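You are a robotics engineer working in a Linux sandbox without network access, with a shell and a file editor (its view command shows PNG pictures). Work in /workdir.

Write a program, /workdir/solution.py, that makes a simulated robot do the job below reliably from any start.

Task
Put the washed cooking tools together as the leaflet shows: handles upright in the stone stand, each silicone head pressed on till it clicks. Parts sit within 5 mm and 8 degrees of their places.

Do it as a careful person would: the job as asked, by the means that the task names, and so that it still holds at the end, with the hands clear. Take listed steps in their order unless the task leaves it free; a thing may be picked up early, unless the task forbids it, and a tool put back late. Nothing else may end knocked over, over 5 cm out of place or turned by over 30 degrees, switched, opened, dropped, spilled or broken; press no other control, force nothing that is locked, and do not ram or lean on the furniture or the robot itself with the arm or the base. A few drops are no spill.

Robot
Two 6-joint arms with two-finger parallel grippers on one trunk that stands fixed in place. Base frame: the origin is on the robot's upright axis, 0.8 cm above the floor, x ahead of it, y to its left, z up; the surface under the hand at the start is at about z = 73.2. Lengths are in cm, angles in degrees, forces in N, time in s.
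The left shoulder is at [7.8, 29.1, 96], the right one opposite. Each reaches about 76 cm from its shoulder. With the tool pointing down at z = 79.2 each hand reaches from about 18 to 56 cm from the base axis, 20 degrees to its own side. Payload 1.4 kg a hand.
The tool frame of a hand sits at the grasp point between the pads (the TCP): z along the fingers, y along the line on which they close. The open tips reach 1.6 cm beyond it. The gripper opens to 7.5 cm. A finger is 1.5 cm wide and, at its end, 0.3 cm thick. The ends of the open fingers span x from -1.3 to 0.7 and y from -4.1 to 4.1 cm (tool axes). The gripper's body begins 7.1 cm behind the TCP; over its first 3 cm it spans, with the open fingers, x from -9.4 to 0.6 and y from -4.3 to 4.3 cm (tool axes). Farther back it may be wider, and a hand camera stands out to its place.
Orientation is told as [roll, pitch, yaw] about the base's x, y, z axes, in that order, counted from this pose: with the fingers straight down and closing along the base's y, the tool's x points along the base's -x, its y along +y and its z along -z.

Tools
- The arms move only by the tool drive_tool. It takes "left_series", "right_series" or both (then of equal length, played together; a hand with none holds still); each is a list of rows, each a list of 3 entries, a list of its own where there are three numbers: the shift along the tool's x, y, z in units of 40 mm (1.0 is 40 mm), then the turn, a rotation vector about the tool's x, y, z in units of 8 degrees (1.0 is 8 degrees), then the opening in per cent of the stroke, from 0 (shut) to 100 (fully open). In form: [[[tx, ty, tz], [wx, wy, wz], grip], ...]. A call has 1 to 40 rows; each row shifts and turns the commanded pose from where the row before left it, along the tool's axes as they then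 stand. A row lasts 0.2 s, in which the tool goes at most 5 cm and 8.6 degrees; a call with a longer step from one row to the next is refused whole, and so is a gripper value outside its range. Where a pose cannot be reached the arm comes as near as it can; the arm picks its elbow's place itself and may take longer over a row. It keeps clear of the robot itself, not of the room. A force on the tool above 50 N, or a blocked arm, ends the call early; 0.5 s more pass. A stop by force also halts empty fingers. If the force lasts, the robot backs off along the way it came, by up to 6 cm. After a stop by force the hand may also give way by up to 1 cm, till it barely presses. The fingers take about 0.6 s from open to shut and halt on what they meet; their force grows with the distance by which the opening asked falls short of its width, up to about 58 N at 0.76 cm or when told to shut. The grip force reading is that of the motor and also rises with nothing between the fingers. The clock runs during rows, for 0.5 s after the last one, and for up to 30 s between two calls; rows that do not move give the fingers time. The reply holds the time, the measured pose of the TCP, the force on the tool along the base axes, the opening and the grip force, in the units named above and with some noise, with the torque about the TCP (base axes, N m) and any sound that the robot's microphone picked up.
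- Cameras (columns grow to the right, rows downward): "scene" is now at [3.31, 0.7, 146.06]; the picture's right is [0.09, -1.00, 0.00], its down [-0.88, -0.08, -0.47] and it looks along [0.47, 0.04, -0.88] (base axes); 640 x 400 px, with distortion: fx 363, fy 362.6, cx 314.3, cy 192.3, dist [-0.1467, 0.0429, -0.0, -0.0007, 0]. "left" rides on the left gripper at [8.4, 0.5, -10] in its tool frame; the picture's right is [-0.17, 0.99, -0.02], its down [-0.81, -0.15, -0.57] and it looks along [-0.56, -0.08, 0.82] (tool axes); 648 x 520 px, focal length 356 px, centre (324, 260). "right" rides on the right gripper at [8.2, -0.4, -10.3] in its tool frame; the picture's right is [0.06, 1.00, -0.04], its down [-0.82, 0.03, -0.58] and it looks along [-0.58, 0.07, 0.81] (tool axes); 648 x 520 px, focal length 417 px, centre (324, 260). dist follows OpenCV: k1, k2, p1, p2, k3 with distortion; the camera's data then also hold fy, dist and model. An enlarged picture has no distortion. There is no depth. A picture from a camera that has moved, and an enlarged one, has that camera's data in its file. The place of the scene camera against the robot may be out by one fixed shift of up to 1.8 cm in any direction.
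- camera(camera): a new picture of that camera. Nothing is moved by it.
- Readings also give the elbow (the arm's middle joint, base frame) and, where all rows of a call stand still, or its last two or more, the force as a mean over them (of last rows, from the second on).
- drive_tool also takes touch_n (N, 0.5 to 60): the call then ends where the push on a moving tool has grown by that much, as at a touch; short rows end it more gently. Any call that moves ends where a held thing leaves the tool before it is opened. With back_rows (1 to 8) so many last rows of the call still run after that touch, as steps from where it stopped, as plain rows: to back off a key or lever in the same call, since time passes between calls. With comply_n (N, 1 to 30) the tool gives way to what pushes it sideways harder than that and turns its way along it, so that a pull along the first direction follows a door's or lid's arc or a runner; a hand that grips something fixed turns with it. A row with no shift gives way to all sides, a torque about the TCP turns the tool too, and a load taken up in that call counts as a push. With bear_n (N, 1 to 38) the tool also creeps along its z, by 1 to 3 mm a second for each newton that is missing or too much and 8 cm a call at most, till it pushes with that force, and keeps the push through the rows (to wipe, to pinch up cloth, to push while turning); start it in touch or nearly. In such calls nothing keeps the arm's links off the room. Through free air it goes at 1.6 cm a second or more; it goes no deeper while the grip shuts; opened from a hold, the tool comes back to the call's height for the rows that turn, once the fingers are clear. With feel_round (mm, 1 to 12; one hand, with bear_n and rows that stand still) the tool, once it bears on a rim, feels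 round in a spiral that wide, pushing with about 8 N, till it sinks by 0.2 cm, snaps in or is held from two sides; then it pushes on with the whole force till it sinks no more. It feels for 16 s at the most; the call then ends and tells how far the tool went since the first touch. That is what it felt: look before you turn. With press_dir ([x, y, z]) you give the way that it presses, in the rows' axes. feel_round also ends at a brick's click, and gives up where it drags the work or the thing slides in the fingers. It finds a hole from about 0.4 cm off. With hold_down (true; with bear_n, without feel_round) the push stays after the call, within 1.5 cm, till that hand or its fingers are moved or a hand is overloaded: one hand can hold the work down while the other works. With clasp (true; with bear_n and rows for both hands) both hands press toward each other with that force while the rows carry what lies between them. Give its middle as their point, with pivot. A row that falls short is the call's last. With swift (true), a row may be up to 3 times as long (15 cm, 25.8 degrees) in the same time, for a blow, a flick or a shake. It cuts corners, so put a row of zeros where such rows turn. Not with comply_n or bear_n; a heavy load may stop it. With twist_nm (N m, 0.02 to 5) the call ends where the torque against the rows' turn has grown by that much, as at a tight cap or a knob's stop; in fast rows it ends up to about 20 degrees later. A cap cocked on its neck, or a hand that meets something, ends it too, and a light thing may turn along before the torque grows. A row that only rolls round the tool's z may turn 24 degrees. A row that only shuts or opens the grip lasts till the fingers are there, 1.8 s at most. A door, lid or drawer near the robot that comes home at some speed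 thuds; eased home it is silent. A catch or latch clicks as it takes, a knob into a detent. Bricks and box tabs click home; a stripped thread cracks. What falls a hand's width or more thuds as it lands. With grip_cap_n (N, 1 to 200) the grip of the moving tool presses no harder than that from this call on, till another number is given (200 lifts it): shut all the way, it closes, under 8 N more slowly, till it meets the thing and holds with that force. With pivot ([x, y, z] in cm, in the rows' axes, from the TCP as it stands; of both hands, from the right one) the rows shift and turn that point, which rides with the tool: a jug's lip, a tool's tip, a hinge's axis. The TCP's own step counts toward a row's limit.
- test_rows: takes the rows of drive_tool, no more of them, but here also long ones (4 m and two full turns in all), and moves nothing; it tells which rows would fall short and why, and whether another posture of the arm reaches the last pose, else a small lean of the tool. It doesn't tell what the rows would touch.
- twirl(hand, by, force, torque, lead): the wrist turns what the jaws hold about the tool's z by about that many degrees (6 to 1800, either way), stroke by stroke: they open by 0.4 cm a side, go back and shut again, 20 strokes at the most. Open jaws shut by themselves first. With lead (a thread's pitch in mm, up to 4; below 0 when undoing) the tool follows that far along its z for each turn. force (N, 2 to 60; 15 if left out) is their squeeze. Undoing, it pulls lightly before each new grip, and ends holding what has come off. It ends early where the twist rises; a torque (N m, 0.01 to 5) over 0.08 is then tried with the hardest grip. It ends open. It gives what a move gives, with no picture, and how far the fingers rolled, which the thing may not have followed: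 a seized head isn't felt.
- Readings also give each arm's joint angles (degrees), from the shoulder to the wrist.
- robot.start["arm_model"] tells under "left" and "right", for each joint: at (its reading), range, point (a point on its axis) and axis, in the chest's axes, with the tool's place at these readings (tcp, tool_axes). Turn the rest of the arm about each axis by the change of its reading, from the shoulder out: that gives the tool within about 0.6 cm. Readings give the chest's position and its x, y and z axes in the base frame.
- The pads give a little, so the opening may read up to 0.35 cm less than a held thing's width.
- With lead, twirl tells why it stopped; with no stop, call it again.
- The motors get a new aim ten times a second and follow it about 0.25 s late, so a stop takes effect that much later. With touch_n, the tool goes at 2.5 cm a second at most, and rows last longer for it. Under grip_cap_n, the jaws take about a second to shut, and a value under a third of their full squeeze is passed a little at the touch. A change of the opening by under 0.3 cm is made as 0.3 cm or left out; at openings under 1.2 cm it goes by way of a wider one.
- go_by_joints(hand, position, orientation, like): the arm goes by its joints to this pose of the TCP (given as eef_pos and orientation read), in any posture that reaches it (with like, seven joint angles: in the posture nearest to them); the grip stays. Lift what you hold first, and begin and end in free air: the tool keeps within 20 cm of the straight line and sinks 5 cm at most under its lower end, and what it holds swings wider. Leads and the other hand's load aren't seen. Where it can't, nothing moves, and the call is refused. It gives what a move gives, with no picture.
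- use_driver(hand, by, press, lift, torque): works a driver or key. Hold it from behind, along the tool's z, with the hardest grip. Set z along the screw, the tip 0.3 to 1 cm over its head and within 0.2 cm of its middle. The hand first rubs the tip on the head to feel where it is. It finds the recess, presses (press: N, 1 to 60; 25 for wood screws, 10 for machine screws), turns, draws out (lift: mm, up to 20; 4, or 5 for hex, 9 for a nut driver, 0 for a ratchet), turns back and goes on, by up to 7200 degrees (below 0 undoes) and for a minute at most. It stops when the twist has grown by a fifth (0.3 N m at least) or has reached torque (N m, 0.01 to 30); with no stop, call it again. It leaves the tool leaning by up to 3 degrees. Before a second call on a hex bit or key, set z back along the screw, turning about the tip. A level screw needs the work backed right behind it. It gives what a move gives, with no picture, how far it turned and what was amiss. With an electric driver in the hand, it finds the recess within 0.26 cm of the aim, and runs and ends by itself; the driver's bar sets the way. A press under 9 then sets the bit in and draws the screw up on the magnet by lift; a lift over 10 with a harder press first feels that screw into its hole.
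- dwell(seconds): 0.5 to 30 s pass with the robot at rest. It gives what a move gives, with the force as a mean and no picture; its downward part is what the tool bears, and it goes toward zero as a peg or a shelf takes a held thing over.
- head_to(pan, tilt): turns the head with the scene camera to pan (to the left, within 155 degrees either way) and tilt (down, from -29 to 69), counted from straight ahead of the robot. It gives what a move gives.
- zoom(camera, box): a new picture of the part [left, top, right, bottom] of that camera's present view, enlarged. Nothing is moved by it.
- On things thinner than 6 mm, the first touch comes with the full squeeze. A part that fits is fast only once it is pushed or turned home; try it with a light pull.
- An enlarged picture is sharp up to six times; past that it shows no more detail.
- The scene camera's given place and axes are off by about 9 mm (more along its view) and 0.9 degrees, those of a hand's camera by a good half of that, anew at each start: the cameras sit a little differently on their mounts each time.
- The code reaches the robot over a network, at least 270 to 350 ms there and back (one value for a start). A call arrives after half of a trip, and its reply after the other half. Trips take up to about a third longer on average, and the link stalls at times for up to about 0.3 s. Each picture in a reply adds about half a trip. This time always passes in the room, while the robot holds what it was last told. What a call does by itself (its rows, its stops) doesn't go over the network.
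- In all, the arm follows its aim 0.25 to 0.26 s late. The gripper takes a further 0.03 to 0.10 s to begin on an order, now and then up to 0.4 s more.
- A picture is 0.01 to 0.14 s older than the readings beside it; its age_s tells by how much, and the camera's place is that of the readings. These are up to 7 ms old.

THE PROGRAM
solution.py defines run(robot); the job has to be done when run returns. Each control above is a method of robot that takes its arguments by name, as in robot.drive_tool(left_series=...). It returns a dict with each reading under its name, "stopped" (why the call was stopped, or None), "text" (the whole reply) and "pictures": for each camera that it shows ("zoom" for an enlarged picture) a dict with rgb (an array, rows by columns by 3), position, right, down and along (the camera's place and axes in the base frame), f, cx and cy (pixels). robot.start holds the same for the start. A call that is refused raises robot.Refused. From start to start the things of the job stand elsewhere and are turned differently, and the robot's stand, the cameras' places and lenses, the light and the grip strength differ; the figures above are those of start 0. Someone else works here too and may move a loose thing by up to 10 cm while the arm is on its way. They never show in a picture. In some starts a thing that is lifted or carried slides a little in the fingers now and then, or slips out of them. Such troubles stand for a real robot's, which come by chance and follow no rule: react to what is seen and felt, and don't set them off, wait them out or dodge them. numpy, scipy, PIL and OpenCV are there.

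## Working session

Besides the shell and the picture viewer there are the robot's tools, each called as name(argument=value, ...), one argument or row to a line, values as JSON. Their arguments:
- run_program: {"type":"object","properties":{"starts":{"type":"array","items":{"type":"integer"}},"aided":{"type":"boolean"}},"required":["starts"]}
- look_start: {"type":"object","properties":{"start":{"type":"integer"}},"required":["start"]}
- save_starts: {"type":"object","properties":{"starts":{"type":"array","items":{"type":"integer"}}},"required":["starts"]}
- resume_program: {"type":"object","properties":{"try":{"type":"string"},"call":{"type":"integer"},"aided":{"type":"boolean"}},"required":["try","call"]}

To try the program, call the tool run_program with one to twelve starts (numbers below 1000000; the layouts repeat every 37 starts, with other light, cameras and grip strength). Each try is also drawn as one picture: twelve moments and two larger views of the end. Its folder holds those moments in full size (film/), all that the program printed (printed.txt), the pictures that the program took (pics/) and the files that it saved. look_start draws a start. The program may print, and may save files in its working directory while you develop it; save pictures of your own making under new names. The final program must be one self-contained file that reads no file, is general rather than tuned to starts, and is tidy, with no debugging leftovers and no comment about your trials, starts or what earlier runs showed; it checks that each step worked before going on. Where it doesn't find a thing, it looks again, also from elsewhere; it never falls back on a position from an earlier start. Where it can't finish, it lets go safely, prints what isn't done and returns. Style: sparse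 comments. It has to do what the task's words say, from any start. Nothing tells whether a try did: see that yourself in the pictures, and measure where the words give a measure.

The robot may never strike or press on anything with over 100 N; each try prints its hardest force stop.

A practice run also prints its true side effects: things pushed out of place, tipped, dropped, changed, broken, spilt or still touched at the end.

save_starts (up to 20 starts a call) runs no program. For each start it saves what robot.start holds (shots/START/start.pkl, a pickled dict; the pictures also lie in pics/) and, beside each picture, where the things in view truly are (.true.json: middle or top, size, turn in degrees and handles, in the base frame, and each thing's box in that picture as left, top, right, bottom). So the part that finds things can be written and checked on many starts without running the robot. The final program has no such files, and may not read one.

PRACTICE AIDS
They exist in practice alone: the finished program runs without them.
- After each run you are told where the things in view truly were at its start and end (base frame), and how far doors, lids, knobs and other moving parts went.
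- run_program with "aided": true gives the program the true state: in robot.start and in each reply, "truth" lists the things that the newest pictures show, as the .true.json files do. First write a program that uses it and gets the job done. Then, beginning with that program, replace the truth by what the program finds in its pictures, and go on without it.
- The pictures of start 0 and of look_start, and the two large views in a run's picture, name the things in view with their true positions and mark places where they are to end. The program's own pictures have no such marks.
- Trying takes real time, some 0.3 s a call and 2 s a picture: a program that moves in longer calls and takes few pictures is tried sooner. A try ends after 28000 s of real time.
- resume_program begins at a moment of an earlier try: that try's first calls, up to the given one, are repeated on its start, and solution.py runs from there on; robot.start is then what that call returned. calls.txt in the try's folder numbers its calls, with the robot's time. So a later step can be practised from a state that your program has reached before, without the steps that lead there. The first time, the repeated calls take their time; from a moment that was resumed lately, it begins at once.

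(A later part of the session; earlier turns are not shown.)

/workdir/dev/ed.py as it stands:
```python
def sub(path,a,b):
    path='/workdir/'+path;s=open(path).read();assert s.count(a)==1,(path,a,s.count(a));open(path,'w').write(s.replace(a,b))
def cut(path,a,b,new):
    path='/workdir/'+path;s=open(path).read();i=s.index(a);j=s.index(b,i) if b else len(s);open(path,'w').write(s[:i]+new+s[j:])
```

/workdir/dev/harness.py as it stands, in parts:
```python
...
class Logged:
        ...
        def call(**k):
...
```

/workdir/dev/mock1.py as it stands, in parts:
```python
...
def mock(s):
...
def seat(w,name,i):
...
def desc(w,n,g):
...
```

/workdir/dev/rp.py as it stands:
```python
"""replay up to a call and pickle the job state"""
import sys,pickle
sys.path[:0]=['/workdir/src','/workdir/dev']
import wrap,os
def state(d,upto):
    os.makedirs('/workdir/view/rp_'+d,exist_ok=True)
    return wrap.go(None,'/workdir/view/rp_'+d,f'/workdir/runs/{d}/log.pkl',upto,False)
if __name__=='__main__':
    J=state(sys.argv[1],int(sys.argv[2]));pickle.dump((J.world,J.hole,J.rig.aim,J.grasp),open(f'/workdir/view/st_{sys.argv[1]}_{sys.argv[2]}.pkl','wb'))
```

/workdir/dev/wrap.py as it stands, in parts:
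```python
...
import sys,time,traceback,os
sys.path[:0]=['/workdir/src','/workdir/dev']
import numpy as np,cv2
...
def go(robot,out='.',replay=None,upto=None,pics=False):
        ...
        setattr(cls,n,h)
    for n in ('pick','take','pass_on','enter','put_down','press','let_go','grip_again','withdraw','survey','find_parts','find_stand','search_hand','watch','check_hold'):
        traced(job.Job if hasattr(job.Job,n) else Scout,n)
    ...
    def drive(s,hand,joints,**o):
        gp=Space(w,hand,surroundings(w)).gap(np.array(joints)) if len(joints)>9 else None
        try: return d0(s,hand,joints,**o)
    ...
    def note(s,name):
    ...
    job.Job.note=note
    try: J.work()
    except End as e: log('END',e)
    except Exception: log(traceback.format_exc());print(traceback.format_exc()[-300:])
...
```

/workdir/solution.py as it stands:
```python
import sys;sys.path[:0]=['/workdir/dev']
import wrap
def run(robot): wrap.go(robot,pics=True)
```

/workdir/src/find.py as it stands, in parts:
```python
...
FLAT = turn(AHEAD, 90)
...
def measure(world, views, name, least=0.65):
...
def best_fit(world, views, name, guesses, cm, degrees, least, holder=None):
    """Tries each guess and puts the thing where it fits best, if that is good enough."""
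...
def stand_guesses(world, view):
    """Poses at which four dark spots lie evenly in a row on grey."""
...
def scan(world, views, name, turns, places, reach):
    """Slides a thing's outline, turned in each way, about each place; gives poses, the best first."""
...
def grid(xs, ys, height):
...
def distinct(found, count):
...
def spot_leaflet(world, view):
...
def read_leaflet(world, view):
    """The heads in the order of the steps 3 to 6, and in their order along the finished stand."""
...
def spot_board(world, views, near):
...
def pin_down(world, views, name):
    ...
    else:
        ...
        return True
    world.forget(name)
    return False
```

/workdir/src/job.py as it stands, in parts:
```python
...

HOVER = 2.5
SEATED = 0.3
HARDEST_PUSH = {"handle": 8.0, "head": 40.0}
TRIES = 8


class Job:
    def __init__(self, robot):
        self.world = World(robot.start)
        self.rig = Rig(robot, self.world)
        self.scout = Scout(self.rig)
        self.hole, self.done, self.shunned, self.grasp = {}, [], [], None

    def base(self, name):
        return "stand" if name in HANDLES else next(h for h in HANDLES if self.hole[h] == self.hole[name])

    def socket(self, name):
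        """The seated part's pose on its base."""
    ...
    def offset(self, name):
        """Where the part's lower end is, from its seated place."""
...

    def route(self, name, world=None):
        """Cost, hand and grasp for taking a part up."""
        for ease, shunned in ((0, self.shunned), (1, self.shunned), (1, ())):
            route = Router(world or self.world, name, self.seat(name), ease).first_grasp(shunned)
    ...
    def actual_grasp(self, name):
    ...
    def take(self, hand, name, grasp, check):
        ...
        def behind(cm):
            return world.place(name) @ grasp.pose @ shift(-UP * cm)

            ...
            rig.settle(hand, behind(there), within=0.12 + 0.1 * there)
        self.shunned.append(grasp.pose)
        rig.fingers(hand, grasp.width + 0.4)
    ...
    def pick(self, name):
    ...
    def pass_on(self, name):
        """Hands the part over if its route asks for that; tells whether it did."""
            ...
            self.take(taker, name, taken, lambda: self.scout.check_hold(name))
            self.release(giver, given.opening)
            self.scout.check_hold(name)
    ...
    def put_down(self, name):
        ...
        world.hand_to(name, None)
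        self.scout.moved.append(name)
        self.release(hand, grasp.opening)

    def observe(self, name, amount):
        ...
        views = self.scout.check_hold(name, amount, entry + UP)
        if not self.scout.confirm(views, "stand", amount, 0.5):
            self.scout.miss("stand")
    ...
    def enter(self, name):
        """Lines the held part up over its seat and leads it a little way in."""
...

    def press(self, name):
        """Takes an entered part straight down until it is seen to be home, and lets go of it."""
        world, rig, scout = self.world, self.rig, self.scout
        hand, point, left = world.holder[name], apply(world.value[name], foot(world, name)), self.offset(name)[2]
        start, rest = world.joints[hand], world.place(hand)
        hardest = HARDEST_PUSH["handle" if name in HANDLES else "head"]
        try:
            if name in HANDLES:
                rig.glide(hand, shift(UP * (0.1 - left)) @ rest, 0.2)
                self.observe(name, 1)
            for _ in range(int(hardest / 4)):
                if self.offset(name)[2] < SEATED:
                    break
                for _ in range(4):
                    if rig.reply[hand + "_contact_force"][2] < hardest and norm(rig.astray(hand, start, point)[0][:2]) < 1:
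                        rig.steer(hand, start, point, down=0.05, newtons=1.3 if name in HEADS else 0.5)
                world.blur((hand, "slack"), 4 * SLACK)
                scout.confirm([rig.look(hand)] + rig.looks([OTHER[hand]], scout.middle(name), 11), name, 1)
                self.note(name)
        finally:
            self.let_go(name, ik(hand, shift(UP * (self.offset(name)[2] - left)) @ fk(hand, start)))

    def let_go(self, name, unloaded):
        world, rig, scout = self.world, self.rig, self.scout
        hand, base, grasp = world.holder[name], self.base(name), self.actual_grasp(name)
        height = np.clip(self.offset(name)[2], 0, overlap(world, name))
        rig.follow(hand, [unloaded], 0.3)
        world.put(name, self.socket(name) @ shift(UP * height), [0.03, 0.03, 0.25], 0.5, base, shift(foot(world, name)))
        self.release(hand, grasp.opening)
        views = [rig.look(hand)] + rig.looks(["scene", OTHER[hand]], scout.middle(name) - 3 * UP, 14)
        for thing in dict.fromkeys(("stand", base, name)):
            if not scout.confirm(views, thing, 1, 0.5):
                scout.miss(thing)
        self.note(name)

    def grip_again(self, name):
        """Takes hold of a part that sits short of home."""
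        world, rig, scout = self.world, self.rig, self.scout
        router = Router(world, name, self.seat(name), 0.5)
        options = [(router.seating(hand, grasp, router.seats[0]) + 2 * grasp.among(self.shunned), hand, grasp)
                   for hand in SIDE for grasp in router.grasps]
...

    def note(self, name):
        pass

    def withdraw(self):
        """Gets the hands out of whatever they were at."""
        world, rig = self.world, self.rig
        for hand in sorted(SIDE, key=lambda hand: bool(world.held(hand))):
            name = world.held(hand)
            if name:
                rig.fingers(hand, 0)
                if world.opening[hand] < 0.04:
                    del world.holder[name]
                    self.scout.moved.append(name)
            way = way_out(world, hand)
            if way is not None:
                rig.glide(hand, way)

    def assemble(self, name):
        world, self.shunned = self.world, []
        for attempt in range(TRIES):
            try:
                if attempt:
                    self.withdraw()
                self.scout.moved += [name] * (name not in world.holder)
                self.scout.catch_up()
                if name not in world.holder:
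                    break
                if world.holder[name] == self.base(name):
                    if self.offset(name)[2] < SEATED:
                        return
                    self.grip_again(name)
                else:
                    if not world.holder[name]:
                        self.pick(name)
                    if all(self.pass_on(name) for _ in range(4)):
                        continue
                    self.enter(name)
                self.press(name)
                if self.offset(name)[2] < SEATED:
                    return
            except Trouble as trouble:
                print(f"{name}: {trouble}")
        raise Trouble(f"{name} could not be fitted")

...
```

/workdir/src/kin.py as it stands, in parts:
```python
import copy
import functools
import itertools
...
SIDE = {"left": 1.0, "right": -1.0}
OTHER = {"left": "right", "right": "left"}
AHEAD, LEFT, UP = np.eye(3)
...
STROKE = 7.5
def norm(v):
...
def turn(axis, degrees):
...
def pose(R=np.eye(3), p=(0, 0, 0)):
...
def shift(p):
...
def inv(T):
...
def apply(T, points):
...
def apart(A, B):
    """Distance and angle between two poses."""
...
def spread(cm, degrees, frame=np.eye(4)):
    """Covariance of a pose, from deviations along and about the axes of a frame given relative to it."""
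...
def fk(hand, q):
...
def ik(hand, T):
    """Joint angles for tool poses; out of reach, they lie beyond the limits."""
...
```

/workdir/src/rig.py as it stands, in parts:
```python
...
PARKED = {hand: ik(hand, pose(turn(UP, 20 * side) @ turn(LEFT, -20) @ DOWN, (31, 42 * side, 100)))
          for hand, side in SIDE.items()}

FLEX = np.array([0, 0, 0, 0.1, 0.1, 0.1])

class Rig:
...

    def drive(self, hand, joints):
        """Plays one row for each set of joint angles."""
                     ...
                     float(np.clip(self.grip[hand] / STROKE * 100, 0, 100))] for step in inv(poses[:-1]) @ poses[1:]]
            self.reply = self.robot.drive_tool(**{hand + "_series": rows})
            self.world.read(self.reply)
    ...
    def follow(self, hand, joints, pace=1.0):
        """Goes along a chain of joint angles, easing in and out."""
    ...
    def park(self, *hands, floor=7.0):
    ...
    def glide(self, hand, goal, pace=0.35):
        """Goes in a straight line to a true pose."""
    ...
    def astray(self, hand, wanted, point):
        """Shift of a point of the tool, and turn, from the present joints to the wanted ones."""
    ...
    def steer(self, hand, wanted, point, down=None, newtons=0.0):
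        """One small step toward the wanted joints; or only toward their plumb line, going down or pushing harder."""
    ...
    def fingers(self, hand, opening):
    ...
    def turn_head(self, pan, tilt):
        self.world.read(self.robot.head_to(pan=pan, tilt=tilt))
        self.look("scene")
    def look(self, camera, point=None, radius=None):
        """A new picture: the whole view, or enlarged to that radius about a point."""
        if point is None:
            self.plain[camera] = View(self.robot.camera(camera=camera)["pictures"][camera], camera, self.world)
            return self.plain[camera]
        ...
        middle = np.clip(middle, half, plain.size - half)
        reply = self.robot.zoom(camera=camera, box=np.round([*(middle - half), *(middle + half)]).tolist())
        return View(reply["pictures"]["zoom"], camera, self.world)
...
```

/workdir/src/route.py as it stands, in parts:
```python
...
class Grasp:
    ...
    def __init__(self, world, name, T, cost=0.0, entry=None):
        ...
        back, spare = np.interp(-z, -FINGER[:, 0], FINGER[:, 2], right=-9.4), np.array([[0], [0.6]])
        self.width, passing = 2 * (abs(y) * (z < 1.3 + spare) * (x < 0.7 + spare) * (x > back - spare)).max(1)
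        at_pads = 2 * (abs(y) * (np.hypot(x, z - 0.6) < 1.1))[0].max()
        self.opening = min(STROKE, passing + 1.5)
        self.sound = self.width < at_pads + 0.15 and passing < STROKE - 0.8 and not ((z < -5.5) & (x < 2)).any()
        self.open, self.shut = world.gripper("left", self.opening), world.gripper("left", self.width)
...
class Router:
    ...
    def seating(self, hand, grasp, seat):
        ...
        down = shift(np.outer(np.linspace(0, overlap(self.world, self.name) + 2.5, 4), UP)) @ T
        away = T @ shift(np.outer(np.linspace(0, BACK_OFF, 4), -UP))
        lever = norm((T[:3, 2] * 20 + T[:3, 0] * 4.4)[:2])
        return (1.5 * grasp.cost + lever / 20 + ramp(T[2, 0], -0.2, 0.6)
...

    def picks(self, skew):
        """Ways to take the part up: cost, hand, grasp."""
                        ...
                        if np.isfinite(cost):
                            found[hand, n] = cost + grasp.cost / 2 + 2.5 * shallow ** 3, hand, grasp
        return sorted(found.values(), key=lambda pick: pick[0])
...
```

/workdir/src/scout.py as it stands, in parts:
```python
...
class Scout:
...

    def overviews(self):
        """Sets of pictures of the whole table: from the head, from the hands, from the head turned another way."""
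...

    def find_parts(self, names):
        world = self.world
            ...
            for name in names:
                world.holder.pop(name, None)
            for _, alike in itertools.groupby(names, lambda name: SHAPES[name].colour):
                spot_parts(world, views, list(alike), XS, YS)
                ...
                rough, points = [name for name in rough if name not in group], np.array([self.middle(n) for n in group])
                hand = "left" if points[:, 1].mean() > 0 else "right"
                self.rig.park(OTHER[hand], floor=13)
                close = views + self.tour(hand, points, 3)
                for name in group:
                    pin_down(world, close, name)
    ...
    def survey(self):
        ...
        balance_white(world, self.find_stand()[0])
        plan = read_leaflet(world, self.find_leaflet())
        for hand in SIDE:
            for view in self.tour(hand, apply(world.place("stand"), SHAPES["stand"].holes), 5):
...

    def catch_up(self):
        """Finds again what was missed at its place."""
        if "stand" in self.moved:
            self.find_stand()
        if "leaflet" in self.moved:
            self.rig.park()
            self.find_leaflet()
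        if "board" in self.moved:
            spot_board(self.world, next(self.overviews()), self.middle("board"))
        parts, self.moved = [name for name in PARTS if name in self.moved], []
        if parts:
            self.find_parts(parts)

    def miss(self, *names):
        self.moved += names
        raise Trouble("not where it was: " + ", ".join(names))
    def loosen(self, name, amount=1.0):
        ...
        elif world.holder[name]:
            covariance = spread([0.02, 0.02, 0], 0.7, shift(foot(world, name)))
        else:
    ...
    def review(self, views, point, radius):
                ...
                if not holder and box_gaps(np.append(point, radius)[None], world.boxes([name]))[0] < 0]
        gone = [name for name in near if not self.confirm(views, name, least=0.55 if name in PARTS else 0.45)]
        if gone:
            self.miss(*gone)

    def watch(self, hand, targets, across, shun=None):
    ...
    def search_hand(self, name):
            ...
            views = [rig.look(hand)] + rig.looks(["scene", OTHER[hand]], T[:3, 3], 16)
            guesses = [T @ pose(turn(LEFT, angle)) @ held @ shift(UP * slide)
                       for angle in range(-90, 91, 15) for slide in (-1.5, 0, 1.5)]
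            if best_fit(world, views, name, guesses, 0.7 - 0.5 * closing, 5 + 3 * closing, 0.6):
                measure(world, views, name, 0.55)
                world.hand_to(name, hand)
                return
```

```bash
cd /workdir && python - <<'E'
import sys;sys.path.insert(0,'dev')
from ed import *
sub('src/route.py',"""        self.width, passing = 2 * (abs(y) * (z < 1.3 + spare) * (x < 0.7 + spare) * (x > back - spare)).max(1)
""","""        inside = (z < 1.3 + spare) & (x < 0.7 + spare) & (x > back - spare)
        self.width, passing = 2 * (abs(y) * inside).max(1)
""")
sub('src/route.py',"        self.opening = min(STROKE, passing + 1.5)\n","        self.opening, self.back_off = min(STROKE, passing + 1.5), min(BACK_OFF, 3.4 - (z * inside).min())\n")
sub('src/route.py',"np.linspace(0, BACK_OFF, 4), -UP))\n        lever","np.linspace(0, grasp.back_off, 4), -UP))\n        lever")
sub('src/route.py',"cost + grasp.cost / 2 + 2.5","cost + 0.8 * grasp.cost + 2.5")

sub('src/rig.py','''    def drive(self, hand, joints):''','''    def call(self, control, **arguments):
        try:
            return getattr(self.robot, control)(**arguments)
        except self.robot.Refused as refusal:
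            raise Trouble(f"{control} was refused: {refusal}") from refusal

    def drive(self, hand, joints):''')
sub('src/rig.py','self.robot.drive_tool(**{','self.call("drive_tool", **{')
sub('src/rig.py','self.robot.head_to(pan','self.call("head_to", pan')
sub('src/rig.py','self.robot.camera(camera','self.call("camera", camera')
sub('src/rig.py','self.robot.zoom(camera','self.call("zoom", camera')
sub('src/rig.py','''          for hand, side in SIDE.items()}

FLEX''','''          for hand, side in SIDE.items()}
FLEX''')

cut('src/scout.py','    def overviews','    def find_parts','''    def glance(self, ahead=0):
        return [view for x, y in TILES for view in self.rig.looks(["scene"], (x + ahead, y, TABLE_GUESS + 2), 20)]

    def overviews(self):
        """Sets of pictures of the whole table: from the head, from the hands, from the head turned another way."""
        for pan, tilt, ahead in ((4, 53, 0), (-4, 48, 12)):
            self.rig.park(floor=13)
            self.rig.turn_head(pan, tilt)
            yield self.glance(ahead)
            for hand, side in SIDE.items():
                self.rig.park(floor=13)
                yield [view for y in (8, 36) for view in self.tour(hand, grid([45 + ahead], [side * y], TABLE_GUESS + 8), 1, 20)]

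    def close_ups(self, points, count):
        hand = min(SIDE, key=lambda hand: 20 * bool(self.world.held(hand)) - SIDE[hand] * points[:, 1].mean())
        self.rig.park(OTHER[hand], floor=13)
        return self.tour(hand, points, count)

    def find_stand(self, *at_hand):
        world = self.world
        for views in itertools.chain(at_hand, self.overviews()):
            if "stand" in world.holder:
                old = world.place("stand")
                places = grid(old[0, 3] + [-6, 6], old[1, 3] + [-6, 6], old[2, 3])
                turns, cm = turn(UP, np.arange(-60, 61, 3)) @ old[:3, :3], [0.8, 0.8, 0.05]
                guesses = distinct(scan(world, views, "stand", turns, places, 8), 8)
            else:
                guesses, cm = [T for view in views for T in stand_guesses(world, view)], 1.5
            if best_fit(world, views, "stand", guesses, cm, [0.05, 0.05, 2], 0.55) and measure(world, views, "stand", 0.55):
                return views
        raise Trouble("the stand is not in sight")

    def find_leaflet(self):
        """Gives a picture that shows the leaflet, if there is one."""
        for side in (0, 20, -20):
            view = self.rig.look("scene", self.middle("stand") + [27, side, 9], 32)
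            if view and spot_leaflet(self.world, view) and measure(self.world, [view], "leaflet", 0.45):
                return view
        return None

''')
sub('src/scout.py',"                world.holder.pop(name, None)\n","                world.forget(name)\n")
sub('src/scout.py','''                hand = "left" if points[:, 1].mean() > 0 else "right"
                self.rig.park(OTHER[hand], floor=13)
                close = views + self.tour(hand, points, 3)
''','''                close = views + self.close_ups(points, 3)
''')
sub('src/scout.py','''        plan = read_leaflet(world, self.find_leaflet())
''','''        leaflet = self.find_leaflet() or next(filter(None, (self.find_leaflet() for _ in self.overviews())), None)
        if not leaflet:
            raise Trouble("the leaflet is not in sight")
        plan = read_leaflet(world, leaflet)
''')
cut('src/scout.py','    def catch_up','    def miss','''    def catch_up(self):
        """Checks all that is not in a hand, and finds again what is not at its place."""
        world, views = self.world, self.glance() + self.rig.looks(["scene"], self.middle("stand") + 8 * UP, 20)
        if "stand" in self.moved or not self.confirm(views, "stand"):
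            views = self.find_stand(views)
        missed = [name for name in PARTS if name in world.lying() and (name in self.moved or not self.confirm(views, name))]
        self.moved = []
        for name in missed:
            if not (world.holder.get(name) and self.confirm(self.close_ups(self.middle(name)[None], 2), name, 1, 0.5)):
                world.forget(name)
        lost = [name for name in PARTS if name not in world.holder]
        if lost:
            self.find_parts(lost)

''')
sub('src/scout.py','''        gone = [name for name in near if not self.confirm(views, name, least=0.55 if name in PARTS else 0.45)]
        if gone:
            self.miss(*gone)
''','''        gone = [name for name in near if not self.confirm(views, name, least=0.62)]
        if "board" in gone:
            spot_board(world, views, self.middle("board"))
        if "leaflet" in gone:
            self.find_leaflet()
        if set(gone) - {"board", "leaflet"}:
            self.miss(*gone)
''')
sub('src/scout.py','''            covariance = spread([0.02, 0.02, 0], 0.7,''','''            covariance = spread(0.02, 0.7,''')
sub('src/scout.py','''            guesses = [T @ pose(turn(LEFT, angle)) @ held''','''            guesses = [pose(turn(LEFT, angle)) @ held''')
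sub('src/scout.py','''5 + 3 * closing, 0.6):
                measure(world, views, name, 0.55)
                world.hand_to(name, hand)
                return
''','''5 + 3 * closing, 0.6, hand):
                measure(world, views, name, 0.55)
                return
''')

cut('src/job.py','HOVER =','    def base','''HOVER = 2.5
SEATED = 0.35
HARDEST_PUSH = 38.0
PATIENCE = 10


class Job:
    def __init__(self, robot):
        self.world = World(robot.start)
        self.rig = Rig(robot, self.world)
        self.scout = Scout(self.rig)
        self.steps = self.row = self.grasp = None
        self.hole, self.clicked, self.tried = {}, set(), {name: [] for name in PARTS}

''')
sub('src/job.py','''    def route(self, name, world=None):''','''    def fitted(self, name):
        if name in HEADS and name not in self.clicked:
            return False
        return self.world.holder.get(name) == self.base(name) and self.offset(name)[2] < SEATED

    def route(self, name, world=None):''')
sub('src/job.py',"((0, self.shunned), (1, self.shunned), (1, ()))","((0, self.tried[name][:-1]), (1, self.tried[name][:-1]), (1, ()))")
sub('src/job.py',"world.place(name) @ grasp.pose @ shift(-UP * cm)","world.place(name) @ grasp.entry @ shift(-UP * cm)")
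cut('src/job.py','        self.shunned.append(grasp.pose)','    def pick','''        self.tried[name].append(grasp.pose)
        rig.fingers(hand, grasp.width + 0.4)
        with contextlib.suppress(Trouble):
            rig.fingers(hand, 0)
        if not max(0.62 * grasp.width - 0.4, EMPTY) < world.opening[hand] < grasp.width + 0.6:
            self.release(hand, grasp)
            raise Trouble(f"the grip on {name} did not take")
        world.put(name, inv(grasp.pose), [0.1, 0.05, 0.1], 2 + apart(grasp.pose, grasp.entry)[1] / 8, hand, grasp.pose)
        self.grasp, world.gripped[hand] = grasp, grasp.width

    def release(self, hand, grasp):
        self.rig.fingers(hand, grasp.opening)
        self.rig.glide(hand, self.world.place(hand) @ shift(-UP * grasp.back_off))

''')
sub('src/job.py','HARDEST_PUSH = 38.0\n','EMPTY = 0.04\nHARDEST_PUSH = 38.0\n')
sub('src/job.py',"self.release(giver, given.opening)","self.release(giver, given)")
sub('src/job.py','''        self.scout.moved.append(name)
        self.release(hand, grasp.opening)
''','''        self.scout.moved.append(name)
        self.release(hand, grasp)
''')
sub('src/job.py','"stand", amount, 0.5)','"stand", amount, 0.55)')
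cut('src/job.py','    def press','    def grip_again','''    def press(self, name):
        """Takes an entered part straight down, a head until it clicks, and lets go of it."""
        world, rig = self.world, self.rig
        hand, point, left = world.holder[name], apply(world.value[name], foot(world, name)), self.offset(name)[2]
        start, snaps, push = world.joints[hand], rig.snaps, 0.0
        count, newtons, lowest = (45, 1.3, left + 1.3) if name in HEADS else (6, 0.5, left - 0.15)
        try:
            if name in HANDLES:
                rig.glide(hand, shift(UP * (0.1 - left)) @ world.place(hand), 0.2)
            for _ in range(count):
                gone, push = rig.astray(hand, start, point)[0], rig.reply[hand + "_contact_force"][2]
                if rig.snaps > snaps or push > HARDEST_PUSH or gone[2] > lowest or norm(gone[:2]) > 1:
                    break
                rig.steer(hand, start, point, down=0.05, newtons=newtons)
        finally:
            sunk = min(rig.astray(hand, start, point)[0][2], left + 0.3)
            if rig.snaps > snaps:
                self.clicked.add(name)
            with contextlib.suppress(Trouble):
                rig.follow(hand, [ik(hand, shift(-UP * sunk) @ fk(hand, start))], 0.3)
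            self.let_go(name, 0 if name in self.clicked else left - sunk)
        if push > HARDEST_PUSH - 10 and self.offset(name)[2] < 0.15:
            self.clicked.add(name)

    def let_go(self, name, height):
        """Leaves a part on its base, about so far short of home, and measures it there."""
        world, rig, scout = self.world, self.rig, self.scout
        hand, base, grasp = world.holder[name], self.base(name), self.actual_grasp(name)
        world.put(name, self.socket(name) @ shift(UP * np.clip(height, 0, overlap(world, name))),
                  [0.03, 0.03, 0.2 if name in self.clicked else 0.6], 0.5, base, shift(foot(world, name)))
        self.release(hand, grasp)
        views = [rig.look(hand)] + rig.looks(["scene", OTHER[hand]], scout.middle(name) - 3 * UP, 14)
        for thing in dict.fromkeys(("stand", base, name)):
            if not scout.confirm(views, thing, 1, 0.55):
                scout.miss(thing)
        self.note(name)

''')
sub('src/job.py',"grasp.among(self.shunned)","grasp.among(self.tried[name])")
cut('src/job.py','    def withdraw',None,'''    def withdraw(self):
        """Gets the hands out of whatever they were at."""
        world, rig = self.world, self.rig
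        for hand in sorted(SIDE, key=lambda hand: bool(world.held(hand))):
            name = world.held(hand)
            if name:
                rig.fingers(hand, 0)
                if world.opening[hand] < EMPTY and (abs(self.offset(name)) < [1, 1, overlap(world, name) + 1]).all():
                    self.let_go(name, 1.8 * (name in HEADS))
                elif world.opening[hand] < EMPTY:
                    world.forget(name)
            way = way_out(world, hand)
            if way is not None:
                rig.glide(hand, way)

    def fit(self, name):
        world = self.world
        for other in filter(None, map(world.held, SIDE)):
            if other != name:
                self.put_down(other)
                raise Trouble(f"{name} has to come before {other}")
        if name not in world.holder:
            raise Trouble(f"{name} is not in sight")
        if world.holder[name] == self.base(name):
            self.grip_again(name)
        else:
            if not world.holder[name]:
                self.pick(name)
            if all(self.pass_on(name) for _ in range(4)):
                raise Trouble(f"no good hold on {name} yet")
            self.enter(name)
        self.press(name)
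        if not self.fitted(name):
            raise Trouble(f"{name} is not home yet")

    def row_cost(self, row):
        """What it costs to fit the heads in this order along the stand."""
        trial, total = copy.deepcopy(self.world), 0.0
        self.hole.update(zip(row, range(4)))
        for name in self.steps:
            if name in trial.holder:
                total += self.route(name, trial)[0]
                trial.put(name, self.seat(name), 0.1, 0.1)
        return total

    def next_part(self):
        """The handles first, from the far end of the stand; then the heads in the leaflet's order."""
        holder, along = self.world.holder, self.world.place("stand")[:3, 0]
        standing = [name for name in HANDLES if holder.get(name) == "stand"]
        loose = [name for name in HANDLES if name not in standing]
        if loose and all(map(self.fitted, standing)):
            hole = max(set(range(4)) - {self.hole[name] for name in standing}, key=lambda n: n * along[0])
            self.hole.update(dict.fromkeys(loose, hole))
            return min(loose, key=lambda name: np.inf if name not in holder else 0 if holder[name] else self.route(name)[0])
        if not loose and self.row[0] not in self.hole:
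            if self.row_cost(self.row[::-1]) < self.row_cost(self.row) + 2 * along[1]:
                self.hole.update(zip(self.row[::-1], range(4)))
        return next((name for name in (*standing, *self.steps) if not self.fitted(name)), None)

    def work(self):
        """Fits part after part; after a setback it gets clear, looks at everything again and goes on from there."""
        setbacks, most = 0, 0
        while setbacks < PATIENCE:
            try:
                self.withdraw()
                if self.steps:
                    self.scout.catch_up()
                else:
                    self.steps, self.row = self.scout.survey()
                while name := self.next_part():
                    self.fit(name)
                    if sum(map(self.fitted, PARTS)) > most:
                        setbacks, most = 0, most + 1
                self.rig.park()
                self.scout.catch_up()
                if all(map(self.fitted, PARTS)):
                    return
            except Trouble as trouble:
                print("Setback:", trouble)
            setbacks += 1

    def finish(self):
        """Lays down what is still held, clears the hands and tells how far the job got."""
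        for _ in range(3):
            with contextlib.suppress(Trouble):
                self.withdraw()
                for name in filter(None, map(self.world.held, SIDE)):
                    self.put_down(name)
                self.rig.park()
                break
        undone = [name for name in PARTS if not self.fitted(name)]
        print("Not fitted: " + ", ".join(undone) if undone else "All four tools are put together.")


def run(robot):
    job = Job(robot)
    try:
        job.work()
    finally:
        job.finish()
''')
sub('src/kin.py','import copy\n','import contextlib\nimport copy\n')
sub('dev/wrap.py',"    try: J.work()\n","    try: J.work();J.finish()\n")
sub('dev/wrap.py',"'watch','check_hold')","'watch','check_hold','catch_up')")
sub('dev/wrap.py',"if len(joints)>9 else None","if len(joints)>9 and 'stand' in w.holder else None")
E
cat > dev/build.py <<'E'
"""Builds the single file: python dev/build.py [out]"""
import re,sys
parts=[]
for n in 'kin shapes view world space rig find route scout job'.split():
    s=open(f'/workdir/src/{n}.py').read()
    s=re.sub(r'^from \w+ import \*\n+','',s)
    s=s.replace('    def note(self, name):\n        pass\n\n','');s=re.sub(r' *self\.note\(name\)\n','',s)
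    parts.append(s.strip('\n'))
open(sys.argv[1] if len(sys.argv)>1 else '/workdir/solution.py','w').write('\n\n\n'.join(parts)+'\n')
E
export OMP_NUM_THREADS=1; python dev/build.py view/built.py && python -c "
import sys;sys.path.insert(0,'view');import built" && wc view/built.py
cat > dev/a4.py <<'E'
import sys
sys.path[:0]=['/workdir/src','/workdir/dev']
from mock1 import *
w=mock(1)
for i,n in enumerate(HANDLES): w.put(n,seat(w,n,i),.1,.1)
for n in ('pink','green','blue','board'): w.forget(n)
for x in (58,62,66,69):
    o=[]
    for yaw in (0,20,45,90,160,180):
        w.put('yellow',pose(turn(UP,yaw)@FLAT,(x,-30,w.table+.76)),.1,.1);t=time.time()
        for e in (0,1):
            f=Router(w,'yellow',seat(w,'yellow',1),e).first_grasp()
            if f: break
        o.append('%s %.0fs'%(f and '%d %.1f %s sk%.0f'%(e,f[0],desc(w,'yellow',f[2]),apart(f[2].pose,f[2].entry)[1]),time.time()-t))
    print(x,' | '.join(o))
E
python dev/a4.py; python dev/rp.py 016_start1 60
```

```text
 1875 11412 93443 view/built.py
58 0 2.7 w1.2/75d sk0 0s | 0 4.9 w0.6/90u sk0 1s | 0 4.8 w1.0/105d sk0 0s | 0 4.7 w1.0/105d sk0 0s | 0 4.9 w0.6/90u sk0 1s | 0 3.1 w1.2/75d sk0 0s
62 0 6.3 w1.3/90d sk8 0s | 0 9.5 w7.1/135d sk0 0s | 0 5.2 w1.0/105d sk0 0s | 0 5.0 w1.0/105d sk0 0s | 0 5.3 w0.5/105u sk0 0s | 0 6.7 w1.3/90d sk8 1s
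66 0 10.6 w1.1/45u sk40 2s | 0 10.9 w7.1/135d sk28 1s | 0 7.2 w4.7/120d sk15 1s | 0 5.4 w0.8/120d sk0 0s | 0 6.7 w0.3/120u sk15 1s | 0 10.4 w1.1/45u sk40 2s
69 None 6s | 0 12.1 w7.0/135d sk40 2s | 0 11.0 w7.0/135d sk15 1s | 0 5.7 w0.8/120d sk0 0s | 0 8.3 w0.6/135d sk28 2s | None 6s
calls 61 pics 30 robot 141.2 real 25 cpu 25
```

```bash
cd /workdir && python - <<'E'
import sys;sys.path.insert(0,'dev')
from ed import *
sub('src/job.py','''        return "stand" if name in HANDLES else next(h for h in HANDLES if self.hole[h] == self.hole[name])''','''        return next((handle for handle in HANDLES if name in HEADS and self.hole[handle] == self.hole[name]), "stand")''')
E
cat > dev/snap.sh <<'E'
#!/bin/bash
# freeze src+dev for the next run, so that edits do not disturb it and replays stay possible
d=/workdir/old/v$1; rm -rf $d; mkdir -p $d; cp /workdir/src/*.py $d/
for f in wrap harness dbg mock1 mont; do sed "s#'/workdir/src','/workdir/dev'#'$d'#" /workdir/dev/$f.py > $d/$f.py; done
printf "import sys;sys.path[:0]=['$d']\nimport wrap\ndef run(robot): wrap.go(robot,pics=True)\n" > /workdir/solution.py
E
chmod +x dev/snap.sh; dev/snap.sh 017; cat solution.py
```

```text
import sys;sys.path[:0]=['/workdir/old/v017']
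import wrap
def run(robot): wrap.go(robot,pics=True)
```

run_program(
  starts=[0,1,3,4,2,5,6,7],
)

```text
start 0: the program ran to its end; ended at 950 s after 609 calls; force stops 1, the hardest at 52 N; side effects: none; picture: runs/017_start0/film.png
truly, at the start (base frame, cm): stone utensil stand middle [50.0, -0.1, 75.3], turned -101.0 degrees; beech handle middle [39.7, 44.1, 76.1], turned -56.0 degrees; beech handle middle [44.1, 39.5, 76.1], turned -74.0 degrees; beech handle middle [45.6, 35.3, 76.1], turned -71.0 degrees; beech handle middle [45.8, 29.0, 76.1], turned -84.0 degrees; pink spatula head middle [40.9, -42.5, 79.4], turned 56.0 degrees; green turner head middle [38.4, -28.4, 79.5], turned -114.0 degrees; yellow scraper head middle [40.0, -38.7, 75.0], turned 124.0 degrees; blue brush head middle [35.5, -21.1, 74.6], turned -86.0 degrees; pegged drying board middle [40.7, -34.5, 74.6], turned -114.0 degrees; ribbed drying board middle [44.2, 37.6, 74.3], turned -67.0 degrees; leaflet middle [70.9, 0.9, 86.4], turned -84.0 degrees
truly, at the end (base frame, cm): stone utensil stand middle [50.0, -0.1, 75.3], turned -101.0 degrees; beech handle middle [52.4, 10.7, 83.7], turned -100.0 degrees; beech handle middle [48.4, -11.1, 83.7], turned -101.0 degrees; beech handle middle [50.8, 3.5, 83.6], turned -100.0 degrees; beech handle middle [49.4, -3.7, 83.6], turned -102.0 degrees; pink spatula head middle [49.1, -11.2, 95.4], turned 80.0 degrees; green turner head middle [49.4, -3.7, 95.5], turned -103.0 degrees; yellow scraper head middle [50.8, 3.5, 95.4], turned 81.0 degrees; blue brush head middle [52.7, 10.7, 94.9], turned -100.0 degrees; pegged drying board middle [40.7, -34.7, 74.6], turned -114.0 degrees; ribbed drying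 board middle [44.2, 37.6, 74.3], turned -67.0 degrees
Setback: stopped in row 1 (left hand): the force on the tool passed its limit at 52 N (the readings are from after the stop)
All four tools are put together.
calls 609 pics 237 robot 948.0 real 1416 cpu 66

start 1: the program ran to its end; ended at 1039 s after 661 calls; force stops 0; side effects: none; picture: runs/017_start1/film.png
truly, at the start (base frame, cm): stone utensil stand middle [48.0, -1.0, 76.5], turned -52.0 degrees; beech handle middle [47.0, 45.5, 77.2], turned 78.0 degrees; beech handle middle [46.1, 41.2, 77.2], turned 78.0 degrees; beech handle middle [45.2, 36.9, 77.2], turned 78.0 degrees; beech handle middle [44.7, 31.2, 77.2], turned -88.0 degrees; pink spatula head middle [51.8, -29.9, 80.2], turned 95.0 degrees; green turner head middle [42.7, -22.3, 80.2], turned -85.0 degrees; yellow scraper head middle [57.7, -28.8, 75.8], turned -67.0 degrees; blue brush head middle [48.0, -34.1, 76.3], turned 164.0 degrees; ribbed drying board middle [46.2, 38.8, 75.6], turned -102.0 degrees; pegged drying board middle [47.3, -26.1, 75.8], turned -85.0 degrees
truly, at the end (base frame, cm): stone utensil stand middle [48.0, -1.0, 76.5], turned -52.0 degrees; beech handle middle [46.0, 1.7, 84.0], turned -54.0 degrees; beech handle middle [41.9, 7.0, 84.0], turned -52.0 degrees; beech handle middle [50.0, -3.7, 84.0], turned 130.0 degrees; beech handle middle [54.2, -8.9, 84.0], turned -52.0 degrees; pink spatula head middle [54.2, -8.9, 94.7], turned 128.0 degrees; green turner head middle [50.0, -3.7, 94.7], turned -50.0 degrees; yellow scraper head middle [46.0, 1.7, 94.6], turned -55.0 degrees; blue brush head middle [42.1, 7.2, 94.2], turned 128.0 degrees; ribbed drying board middle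 [46.2, 38.8, 75.6], turned -102.0 degrees; pegged drying board middle [47.5, -26.8, 75.8], turned -84.0 degrees
Setback: not where it was: yellow
Setback: not where it was: yellow
All four tools are put together.
calls 661 pics 265 robot 1036.5 real 1504 cpu 74

start 3: the program ran to its end; ended at 1060 s after 676 calls; force stops 0; side effects: none; picture: runs/017_start3/film.png
truly, at the start (base frame, cm): stone utensil stand middle [44.3, 7.9, 76.3], turned 25.0 degrees; beech handle middle [45.5, 44.1, 77.0], turned -72.0 degrees; beech handle middle [48.0, 40.0, 77.0], turned -69.0 degrees; beech handle middle [50.6, 35.1, 77.0], turned -64.0 degrees; beech handle middle [51.5, 31.1, 77.0], turned -62.0 degrees; pink spatula head middle [52.4, -22.1, 80.3], turned 115.0 degrees; green turner head middle [38.8, -19.3, 80.4], turned -68.0 degrees; yellow scraper head middle [43.6, -11.9, 75.9], turned -104.0 degrees; blue brush head middle [57.5, -27.1, 75.5], turned -154.0 degrees; ribbed drying board middle [48.8, 37.0, 75.3], turned -62.0 degrees; pegged drying board middle [44.7, -21.8, 75.6], turned -68.0 degrees
truly, at the end (base frame, cm): stone utensil stand middle [44.3, 7.9, 76.3], turned 25.0 degrees; beech handle middle [41.0, 6.3, 84.4], turned -155.0 degrees; beech handle middle [54.0, 12.5, 84.4], turned -155.0 degrees; beech handle middle [47.5, 9.4, 84.4], turned -154.0 degrees; beech handle middle [34.5, 3.2, 84.4], turned -156.0 degrees; pink spatula head middle [54.0, 12.5, 95.9], turned 24.0 degrees; green turner head middle [47.5, 9.4, 96.0], turned 24.0 degrees; yellow scraper head middle [41.0, 6.3, 95.9], turned -156.0 degrees; blue brush head middle [34.5, 3.2, 95.4], turned -156.0 degrees; ribbed drying board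 middle [48.8, 37.0, 75.3], turned -62.0 degrees; pegged drying board middle [46.0, -23.3, 75.6], turned -73.0 degrees
Setback: not where it was: handle 4
Setback: stopped in row 2 (right hand): the held thing left the tool
All four tools are put together.
calls 676 pics 268 robot 1058.4 real 1574 cpu 138

start 4: the program ran to its end; ended at 1078 s after 656 calls; force stops 0; side effects: none; picture: runs/017_start4/film.png
truly, at the start (base frame, cm): stone utensil stand middle [48.3, 9.3, 76.5], turned -35.0 degrees; beech handle middle [51.5, 52.4, 77.1], turned -103.0 degrees; beech handle middle [49.7, 47.5, 77.1], turned -111.0 degrees; beech handle middle [48.4, 41.8, 77.1], turned -112.0 degrees; beech handle middle [44.3, 37.5, 77.1], turned -108.0 degrees; pink spatula head middle [46.6, -28.1, 80.7], turned 55.0 degrees; green turner head middle [44.8, -15.0, 80.7], turned -127.0 degrees; yellow scraper head middle [44.1, -24.8, 76.2], turned -43.0 degrees; blue brush head middle [39.3, -16.8, 76.2], turned -127.0 degrees; pegged drying board middle [45.7, -21.5, 75.8], turned -127.0 degrees; ribbed drying board middle [48.1, 45.8, 75.4], turned -110.0 degrees
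truly, at the end (base frame, cm): stone utensil stand middle [48.3, 9.3, 76.5], turned -35.0 degrees; beech handle middle [57.5, 2.9, 84.9], turned 143.0 degrees; beech handle middle [39.0, 15.7, 84.9], turned -32.0 degrees; beech handle middle [45.2, 11.4, 84.9], turned -35.0 degrees; beech handle middle [51.3, 7.1, 84.9], turned -35.0 degrees; pink spatula head middle [57.4, 2.8, 96.9], turned 144.0 degrees; green turner head middle [45.4, -5.8, 75.1], turned -113.0 degrees; yellow scraper head middle [47.0, -29.5, 76.2], turned -37.0 degrees; blue brush head middle [41.3, -21.7, 76.2], turned -121.0 degrees; ribbed drying board middle [48.0, 45.9, 75.4], turned -110.0 degrees; pegged drying board middle [48.5, -27.1, 75.8], turned -120.0 degrees
Setback: the grip on green did not take
Setback: the grip on green did not take
Setback: not where it was: green
Setback: green has slid in the fingers
Setback: green has slid in the fingers
Setback: green has slid in the fingers
Setback: green has slid in the fingers
Setback: green has slid in the fingers
Setback: green has slid in the fingers
Setback: green has slid in the fingers
Not fitted: green, yellow, blue
calls 656 pics 306 robot 1078.1 real 1568 cpu 109

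start 2: the program ran to its end; ended at 965 s after 666 calls; force stops 0; side effects: none; picture: runs/017_start2/film.png
truly, at the start (base frame, cm): stone utensil stand middle [42.8, 6.5, 75.6], turned 171.0 degrees; beech handle middle [46.1, 42.5, 76.3], turned -93.0 degrees; beech handle middle [44.5, 37.2, 76.3], turned -96.0 degrees; beech handle middle [44.1, 31.9, 76.3], turned -92.0 degrees; beech handle middle [43.2, 27.0, 76.3], turned -98.0 degrees; pink spatula head middle [52.0, -27.2, 79.7], turned 118.0 degrees; green turner head middle [38.8, -24.0, 79.7], turned -65.0 degrees; yellow scraper head middle [45.9, -17.0, 75.3], turned 92.0 degrees; blue brush head middle [46.6, -30.2, 75.5], turned 177.0 degrees; pegged drying board middle [44.8, -26.3, 74.9], turned -65.0 degrees; ribbed drying board middle [44.6, 34.8, 74.6], turned -96.0 degrees
truly, at the end (base frame, cm): stone utensil stand middle [42.8, 6.5, 75.6], turned 171.0 degrees; beech handle middle [39.3, 7.1, 83.8], turned -8.0 degrees; beech handle middle [46.5, 6.0, 83.8], turned 170.0 degrees; beech handle middle [53.6, 5.3, 83.8], turned 171.0 degrees; beech handle middle [32.0, 8.2, 83.8], turned -7.0 degrees; pink spatula head middle [32.0, 8.2, 95.5], turned 172.0 degrees; green turner head middle [39.2, 7.1, 95.5], turned -8.0 degrees; yellow scraper head middle [46.5, 6.0, 95.4], turned 170.0 degrees; blue brush head middle [53.7, 5.9, 94.9], turned 171.0 degrees; ribbed drying board middle [44.6, 34.8, 74.6], turned -96.0 degrees; pegged drying board middle [45.1, -27.0, 74.9], turned -64.0 degrees
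Setback: handle 2 has slid in the fingers
Setback: handle 4 has slid in the fingers
All four tools are put together.
calls 666 pics 259 robot 963.4 real 1460 cpu 74

start 5: the program ran to its end; ended at 918 s after 631 calls; force stops 0; side effects: none; picture: runs/017_start5/film.png
truly, at the start (base frame, cm): stone utensil stand middle [43.9, 14.2, 75.8], turned 171.0 degrees; beech handle middle [46.3, 56.3, 76.5], turned -96.0 degrees; beech handle middle [41.7, 52.8, 76.4], turned -105.0 degrees; beech handle middle [43.7, 47.0, 76.5], turned -99.0 degrees; beech handle middle [43.5, 41.2, 76.5], turned -92.0 degrees; pink spatula head middle [52.8, -18.2, 79.6], turned 89.0 degrees; green turner head middle [42.8, -11.3, 79.6], turned -93.0 degrees; yellow scraper head middle [47.5, -11.2, 75.5], turned -39.0 degrees; blue brush head middle [37.4, -16.6, 75.1], turned 99.0 degrees; ribbed drying board middle [44.6, 50.2, 74.9], turned -101.0 degrees; pegged drying board middle [46.9, -15.8, 75.1], turned -93.0 degrees
truly, at the end (base frame, cm): stone utensil stand middle [43.9, 14.2, 75.8], turned 171.0 degrees; beech handle middle [47.3, 13.7, 83.4], turned -10.0 degrees; beech handle middle [54.1, 12.7, 83.4], turned 170.0 degrees; beech handle middle [40.6, 14.6, 83.4], turned 172.0 degrees; beech handle middle [33.8, 15.7, 83.4], turned -8.0 degrees; pink spatula head middle [33.8, 15.7, 94.4], turned 172.0 degrees; green turner head middle [40.5, 14.6, 94.4], turned -8.0 degrees; yellow scraper head middle [47.3, 13.7, 94.3], turned 171.0 degrees; blue brush head middle [54.1, 12.6, 93.8], turned 171.0 degrees; ribbed drying board middle [44.6, 50.2, 74.9], turned -101.0 degrees; pegged drying board middle [46.7, -15.7, 75.1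], turned -93.0 degrees
Setback: the left arm does not reach
All four tools are put together.
calls 631 pics 239 robot 916.2 real 1357 cpu 65

start 6: the program ran to its end; ended at 1024 s after 707 calls; force stops 0; side effects: none; picture: runs/017_start6/film.png
truly, at the start (base frame, cm): stone utensil stand middle [43.6, 13.3, 75.8], turned 74.0 degrees; beech handle middle [45.1, 50.0, 76.7], turned -88.0 degrees; beech handle middle [45.9, 46.4, 76.7], turned 98.0 degrees; beech handle middle [46.6, 41.6, 76.7], turned 98.0 degrees; beech handle middle [47.4, 35.8, 76.7], turned 90.0 degrees; pink spatula head middle [52.2, -18.0, 79.7], turned -91.0 degrees; green turner head middle [40.2, -12.5, 79.8], turned -76.0 degrees; yellow scraper head middle [45.2, -8.9, 75.5], turned 13.0 degrees; blue brush head middle [36.7, -17.9, 75.3], turned 155.0 degrees; ribbed drying board middle [46.7, 44.0, 74.9], turned -82.0 degrees; pegged drying board middle [45.5, -15.7, 75.1], turned -76.0 degrees; leaflet middle [73.6, 22.2, 87.0], turned -86.0 degrees
truly, at the end (base frame, cm): stone utensil stand middle [43.6, 13.4, 75.8], turned 74.0 degrees; beech handle middle [42.6, 10.0, 83.7], turned -105.0 degrees; beech handle middle [44.6, 16.7, 83.7], turned -105.0 degrees; beech handle middle [46.5, 23.5, 83.7], turned 75.0 degrees; beech handle middle [40.7, 3.3, 83.7], turned -107.0 degrees; pink spatula head middle [40.7, 3.3, 94.9], turned -108.0 degrees; green turner head middle [42.6, 10.0, 95.0], turned -105.0 degrees; yellow scraper head middle [44.6, 16.7, 94.9], turned -105.0 degrees; blue brush head middle [46.6, 23.5, 94.4], turned -105.0 degrees; ribbed drying board middle [46.7, 44.2, 74.9], turned -82.0 degrees; pegged drying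 board middle [45.5, -15.7, 75.1], turned -76.0 degrees
Setback: blue could not be brought to its seat as it was held
All four tools are put together.
calls 707 pics 276 robot 1022.2 real 1516 cpu 76

start 7: the program ran to its end; ended at 1082 s after 710 calls; force stops 0; side effects: none; picture: runs/017_start7/film.png
truly, at the start (base frame, cm): stone utensil stand middle [45.3, -2.0, 76.6], turned 24.0 degrees; beech handle middle [46.0, 46.0, 77.5], turned -109.0 degrees; beech handle middle [44.8, 40.7, 77.5], turned 74.0 degrees; beech handle middle [46.1, 34.7, 77.5], turned 64.0 degrees; beech handle middle [41.6, 29.4, 77.5], turned 60.0 degrees; pink spatula head middle [36.6, -35.5, 80.5], turned 54.0 degrees; green turner head middle [33.7, -26.2, 80.5], turned -113.0 degrees; yellow scraper head middle [41.8, -25.4, 76.3], turned -143.0 degrees; blue brush head middle [26.9, -36.1, 76.5], turned -126.0 degrees; pegged drying board middle [36.0, -31.8, 76.0], turned -113.0 degrees; ribbed drying board middle [44.6, 38.0, 75.8], turned -106.0 degrees
truly, at the end (base frame, cm): stone utensil stand middle [45.3, -2.0, 76.6], turned 24.0 degrees; beech handle middle [54.8, 2.2, 84.4], turned -155.0 degrees; beech handle middle [35.9, -6.2, 84.4], turned -156.0 degrees; beech handle middle [48.5, -0.6, 84.4], turned -157.0 degrees; beech handle middle [42.1, -3.4, 84.4], turned -153.0 degrees; pink spatula head middle [54.8, 2.2, 95.4], turned 25.0 degrees; green turner head middle [48.5, -0.6, 95.5], turned -157.0 degrees; yellow scraper head middle [42.1, -3.4, 95.4], turned -153.0 degrees; blue brush head middle [36.0, -6.3, 94.9], turned -156.0 degrees; pegged drying board middle [35.9, -31.5, 76.0], turned -113.0 degrees;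 ribbed drying board middle [44.6, 38.0, 75.8], turned -106.0 degrees; checked napkin middle [62.3, -57.6, 76.7], its own corners [[69.3, -56.4, 75.6], [64.9, -64.9, 74.7], [55.7, -56.9, 74.7], [64.8, -46.7, 75.0]], 17% lying open
Setback: the grip on blue did not take
Setback: the grip on blue did not take
All four tools are put together.
calls 710 pics 270 robot 1079.9 real 1555 cpu 71
```

```bash
cd /workdir && cat > dev/tr.sh <<'E'
#!/bin/bash
# tr.sh run from to [grep -v pattern]
awk -v a=$2 -v b=$3 '($1>=a && $1<=b)' /workdir/runs/$1/trace.txt | grep -v "${4:-zzzz}" | sed "s/{'stops so far[^}]*}//; s/  */ /g" | cut -c1-${W:-130}
E
chmod +x dev/tr.sh; grep 'TAKE.*green\|TROUBLE' runs/017_start4/trace.txt | cut -c1-80; n=$(grep -m1 'TAKE.*green' runs/017_start4/trace.txt | awk '{print $1}'); dev/tr.sh 017_start4 $n $((n+19))
```

```text
 424   654 TAKE left green w6.1/60d
 438   675 TROUBLE stopped in row 2 (left hand): the held thing left the tool
 440   679 TROUBLE the grip on green did not take
 447   689 TAKE left green w6.1/60d
 458   707 TROUBLE stopped in row 1 (left hand): the held thing left the tool
 460   711 TROUBLE the grip on green did not take
 466   719 TROUBLE not where it was: green
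 484   752 TAKE right green t5.7/30d
 499   775 TAKE left green w5.7/150d
 522   806 TROUBLE green has slid in the fingers
 530   822 TAKE right green w0.8/75d
 543   847 TROUBLE green has slid in the fingers
 551   866 TAKE right green w0.8/75d
 564   892 TROUBLE green has slid in the fingers
 572   909 TAKE right green w0.9/75d
 585   932 TROUBLE green has slid in the fingers
 593   950 TAKE right green w0.8/90d
 606   972 TROUBLE green has slid in the fingers
 614   988 TAKE right green w0.9/75d
 627  1012 TROUBLE green has slid in the fingers
 635  1030 TAKE right green w0.8/75d
 648  1052 TROUBLE green has slid in the fingers
 424 654 . l 2 [ 31.3 42. 100.1] lag [ 0.1 -0.26 0.46 0.15 0.6 -0.11] F [3.4, -0.6, 1.6] g 7.44 
 424 654 TAKE left green w6.1/60d
 425 659 . l 21 [ 38.9 -11.7 85.6] lag [ 0.13 0.23 0.19 -0.62 0.42 -0.42] F [-0.2, -0.2, 2.9] g 7.44 GAP 6.0 3.5@11 4.7 
 427 659 fit green l169:1.00 s29:1.00 S4
 428 661 . l 3 [ 39.2 -12. 86.3] lag [-0.03 -0.25 0.25 -0.43 -0.12 0.03] F [3.0, -4.4, -2.5] g 7.44 
 429 664 . l 6 [ 42.1 -14.3 84.8] lag [-0.04 -0. 0.42 -0.12 -0.15 -0.09] F [-3.2, 3.8, 1.9] g 7.44 
 431 664 fit green l170:1.00 S8
 432 667 . l 5 [ 43.9 -15.5 83.4] lag [-0.07 0.01 -0.36 1.27 -0.14 -0.05] F [-3.0, 2.5, 1.4] g 7.44 
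 433 668 . l 1 [ 43.8 -15.5 83.3] lag [-0.22 -0.08 0.19 0.51 -0.36 -0.16] F [-3.0, 5.3, 2.0] g 7.44 
 434 669 . l 1 [ 43.9 -15.4 83.4] lag [-0.18 -0.04 0.4 0.27 -0.41 -0.19] F [0.3, -0.8, -0.4] g 7.44 
 435 670 . l 1 [ 43.8 -15.1 83. ] lag [-0.08 0. -0. 0.21 -0.28 -0.13] F [1.6, -1.9, 0.1] g 7.44 
 436 671 . l 1 [ 43.9 -15.4 83.3] lag [ 0.06 -0.03 0.09 0.44 0.12 -0.08] F [-3.2, 2.2, 0.3] g 7.44 
 437 672 . l 2 [ 44. -15.5 83.4] lag [-0.04 -0.07 0.39 0.26 0.02 -0.09] F [-2.2, 4.3, 1.5] g 6.36 
 438 675 TROUBLE stopped in row 2 (left hand): the held thing left the tool
 438 675 . l 2 [ 44.2 -15.5 83.7] lag [0. 0. 0. 0. 0. 0.] F [-0.6, 0.8, 0.3] g 0.0 {'stopped in row 2 (left hand)': 'the held thin
 439 677 . l 2 [ 44.2 -15.5 83.7] lag [-0.04 -0.03 0.08 -0.15 -0.01 -0.05] F [-1.1, 1.0, 1.4] g 7.44 
 440 679 . l 6 [ 41.1 -13. 85.6] lag [ 0.17 -0.44 0.05 -0. 0.29 0.43] F [2.2, -3.0, -1.9] g 7.44 
 440 679 TROUBLE the grip on green did not take
 440 679 WITHDRAW
 440 679 CATCH_UP
```

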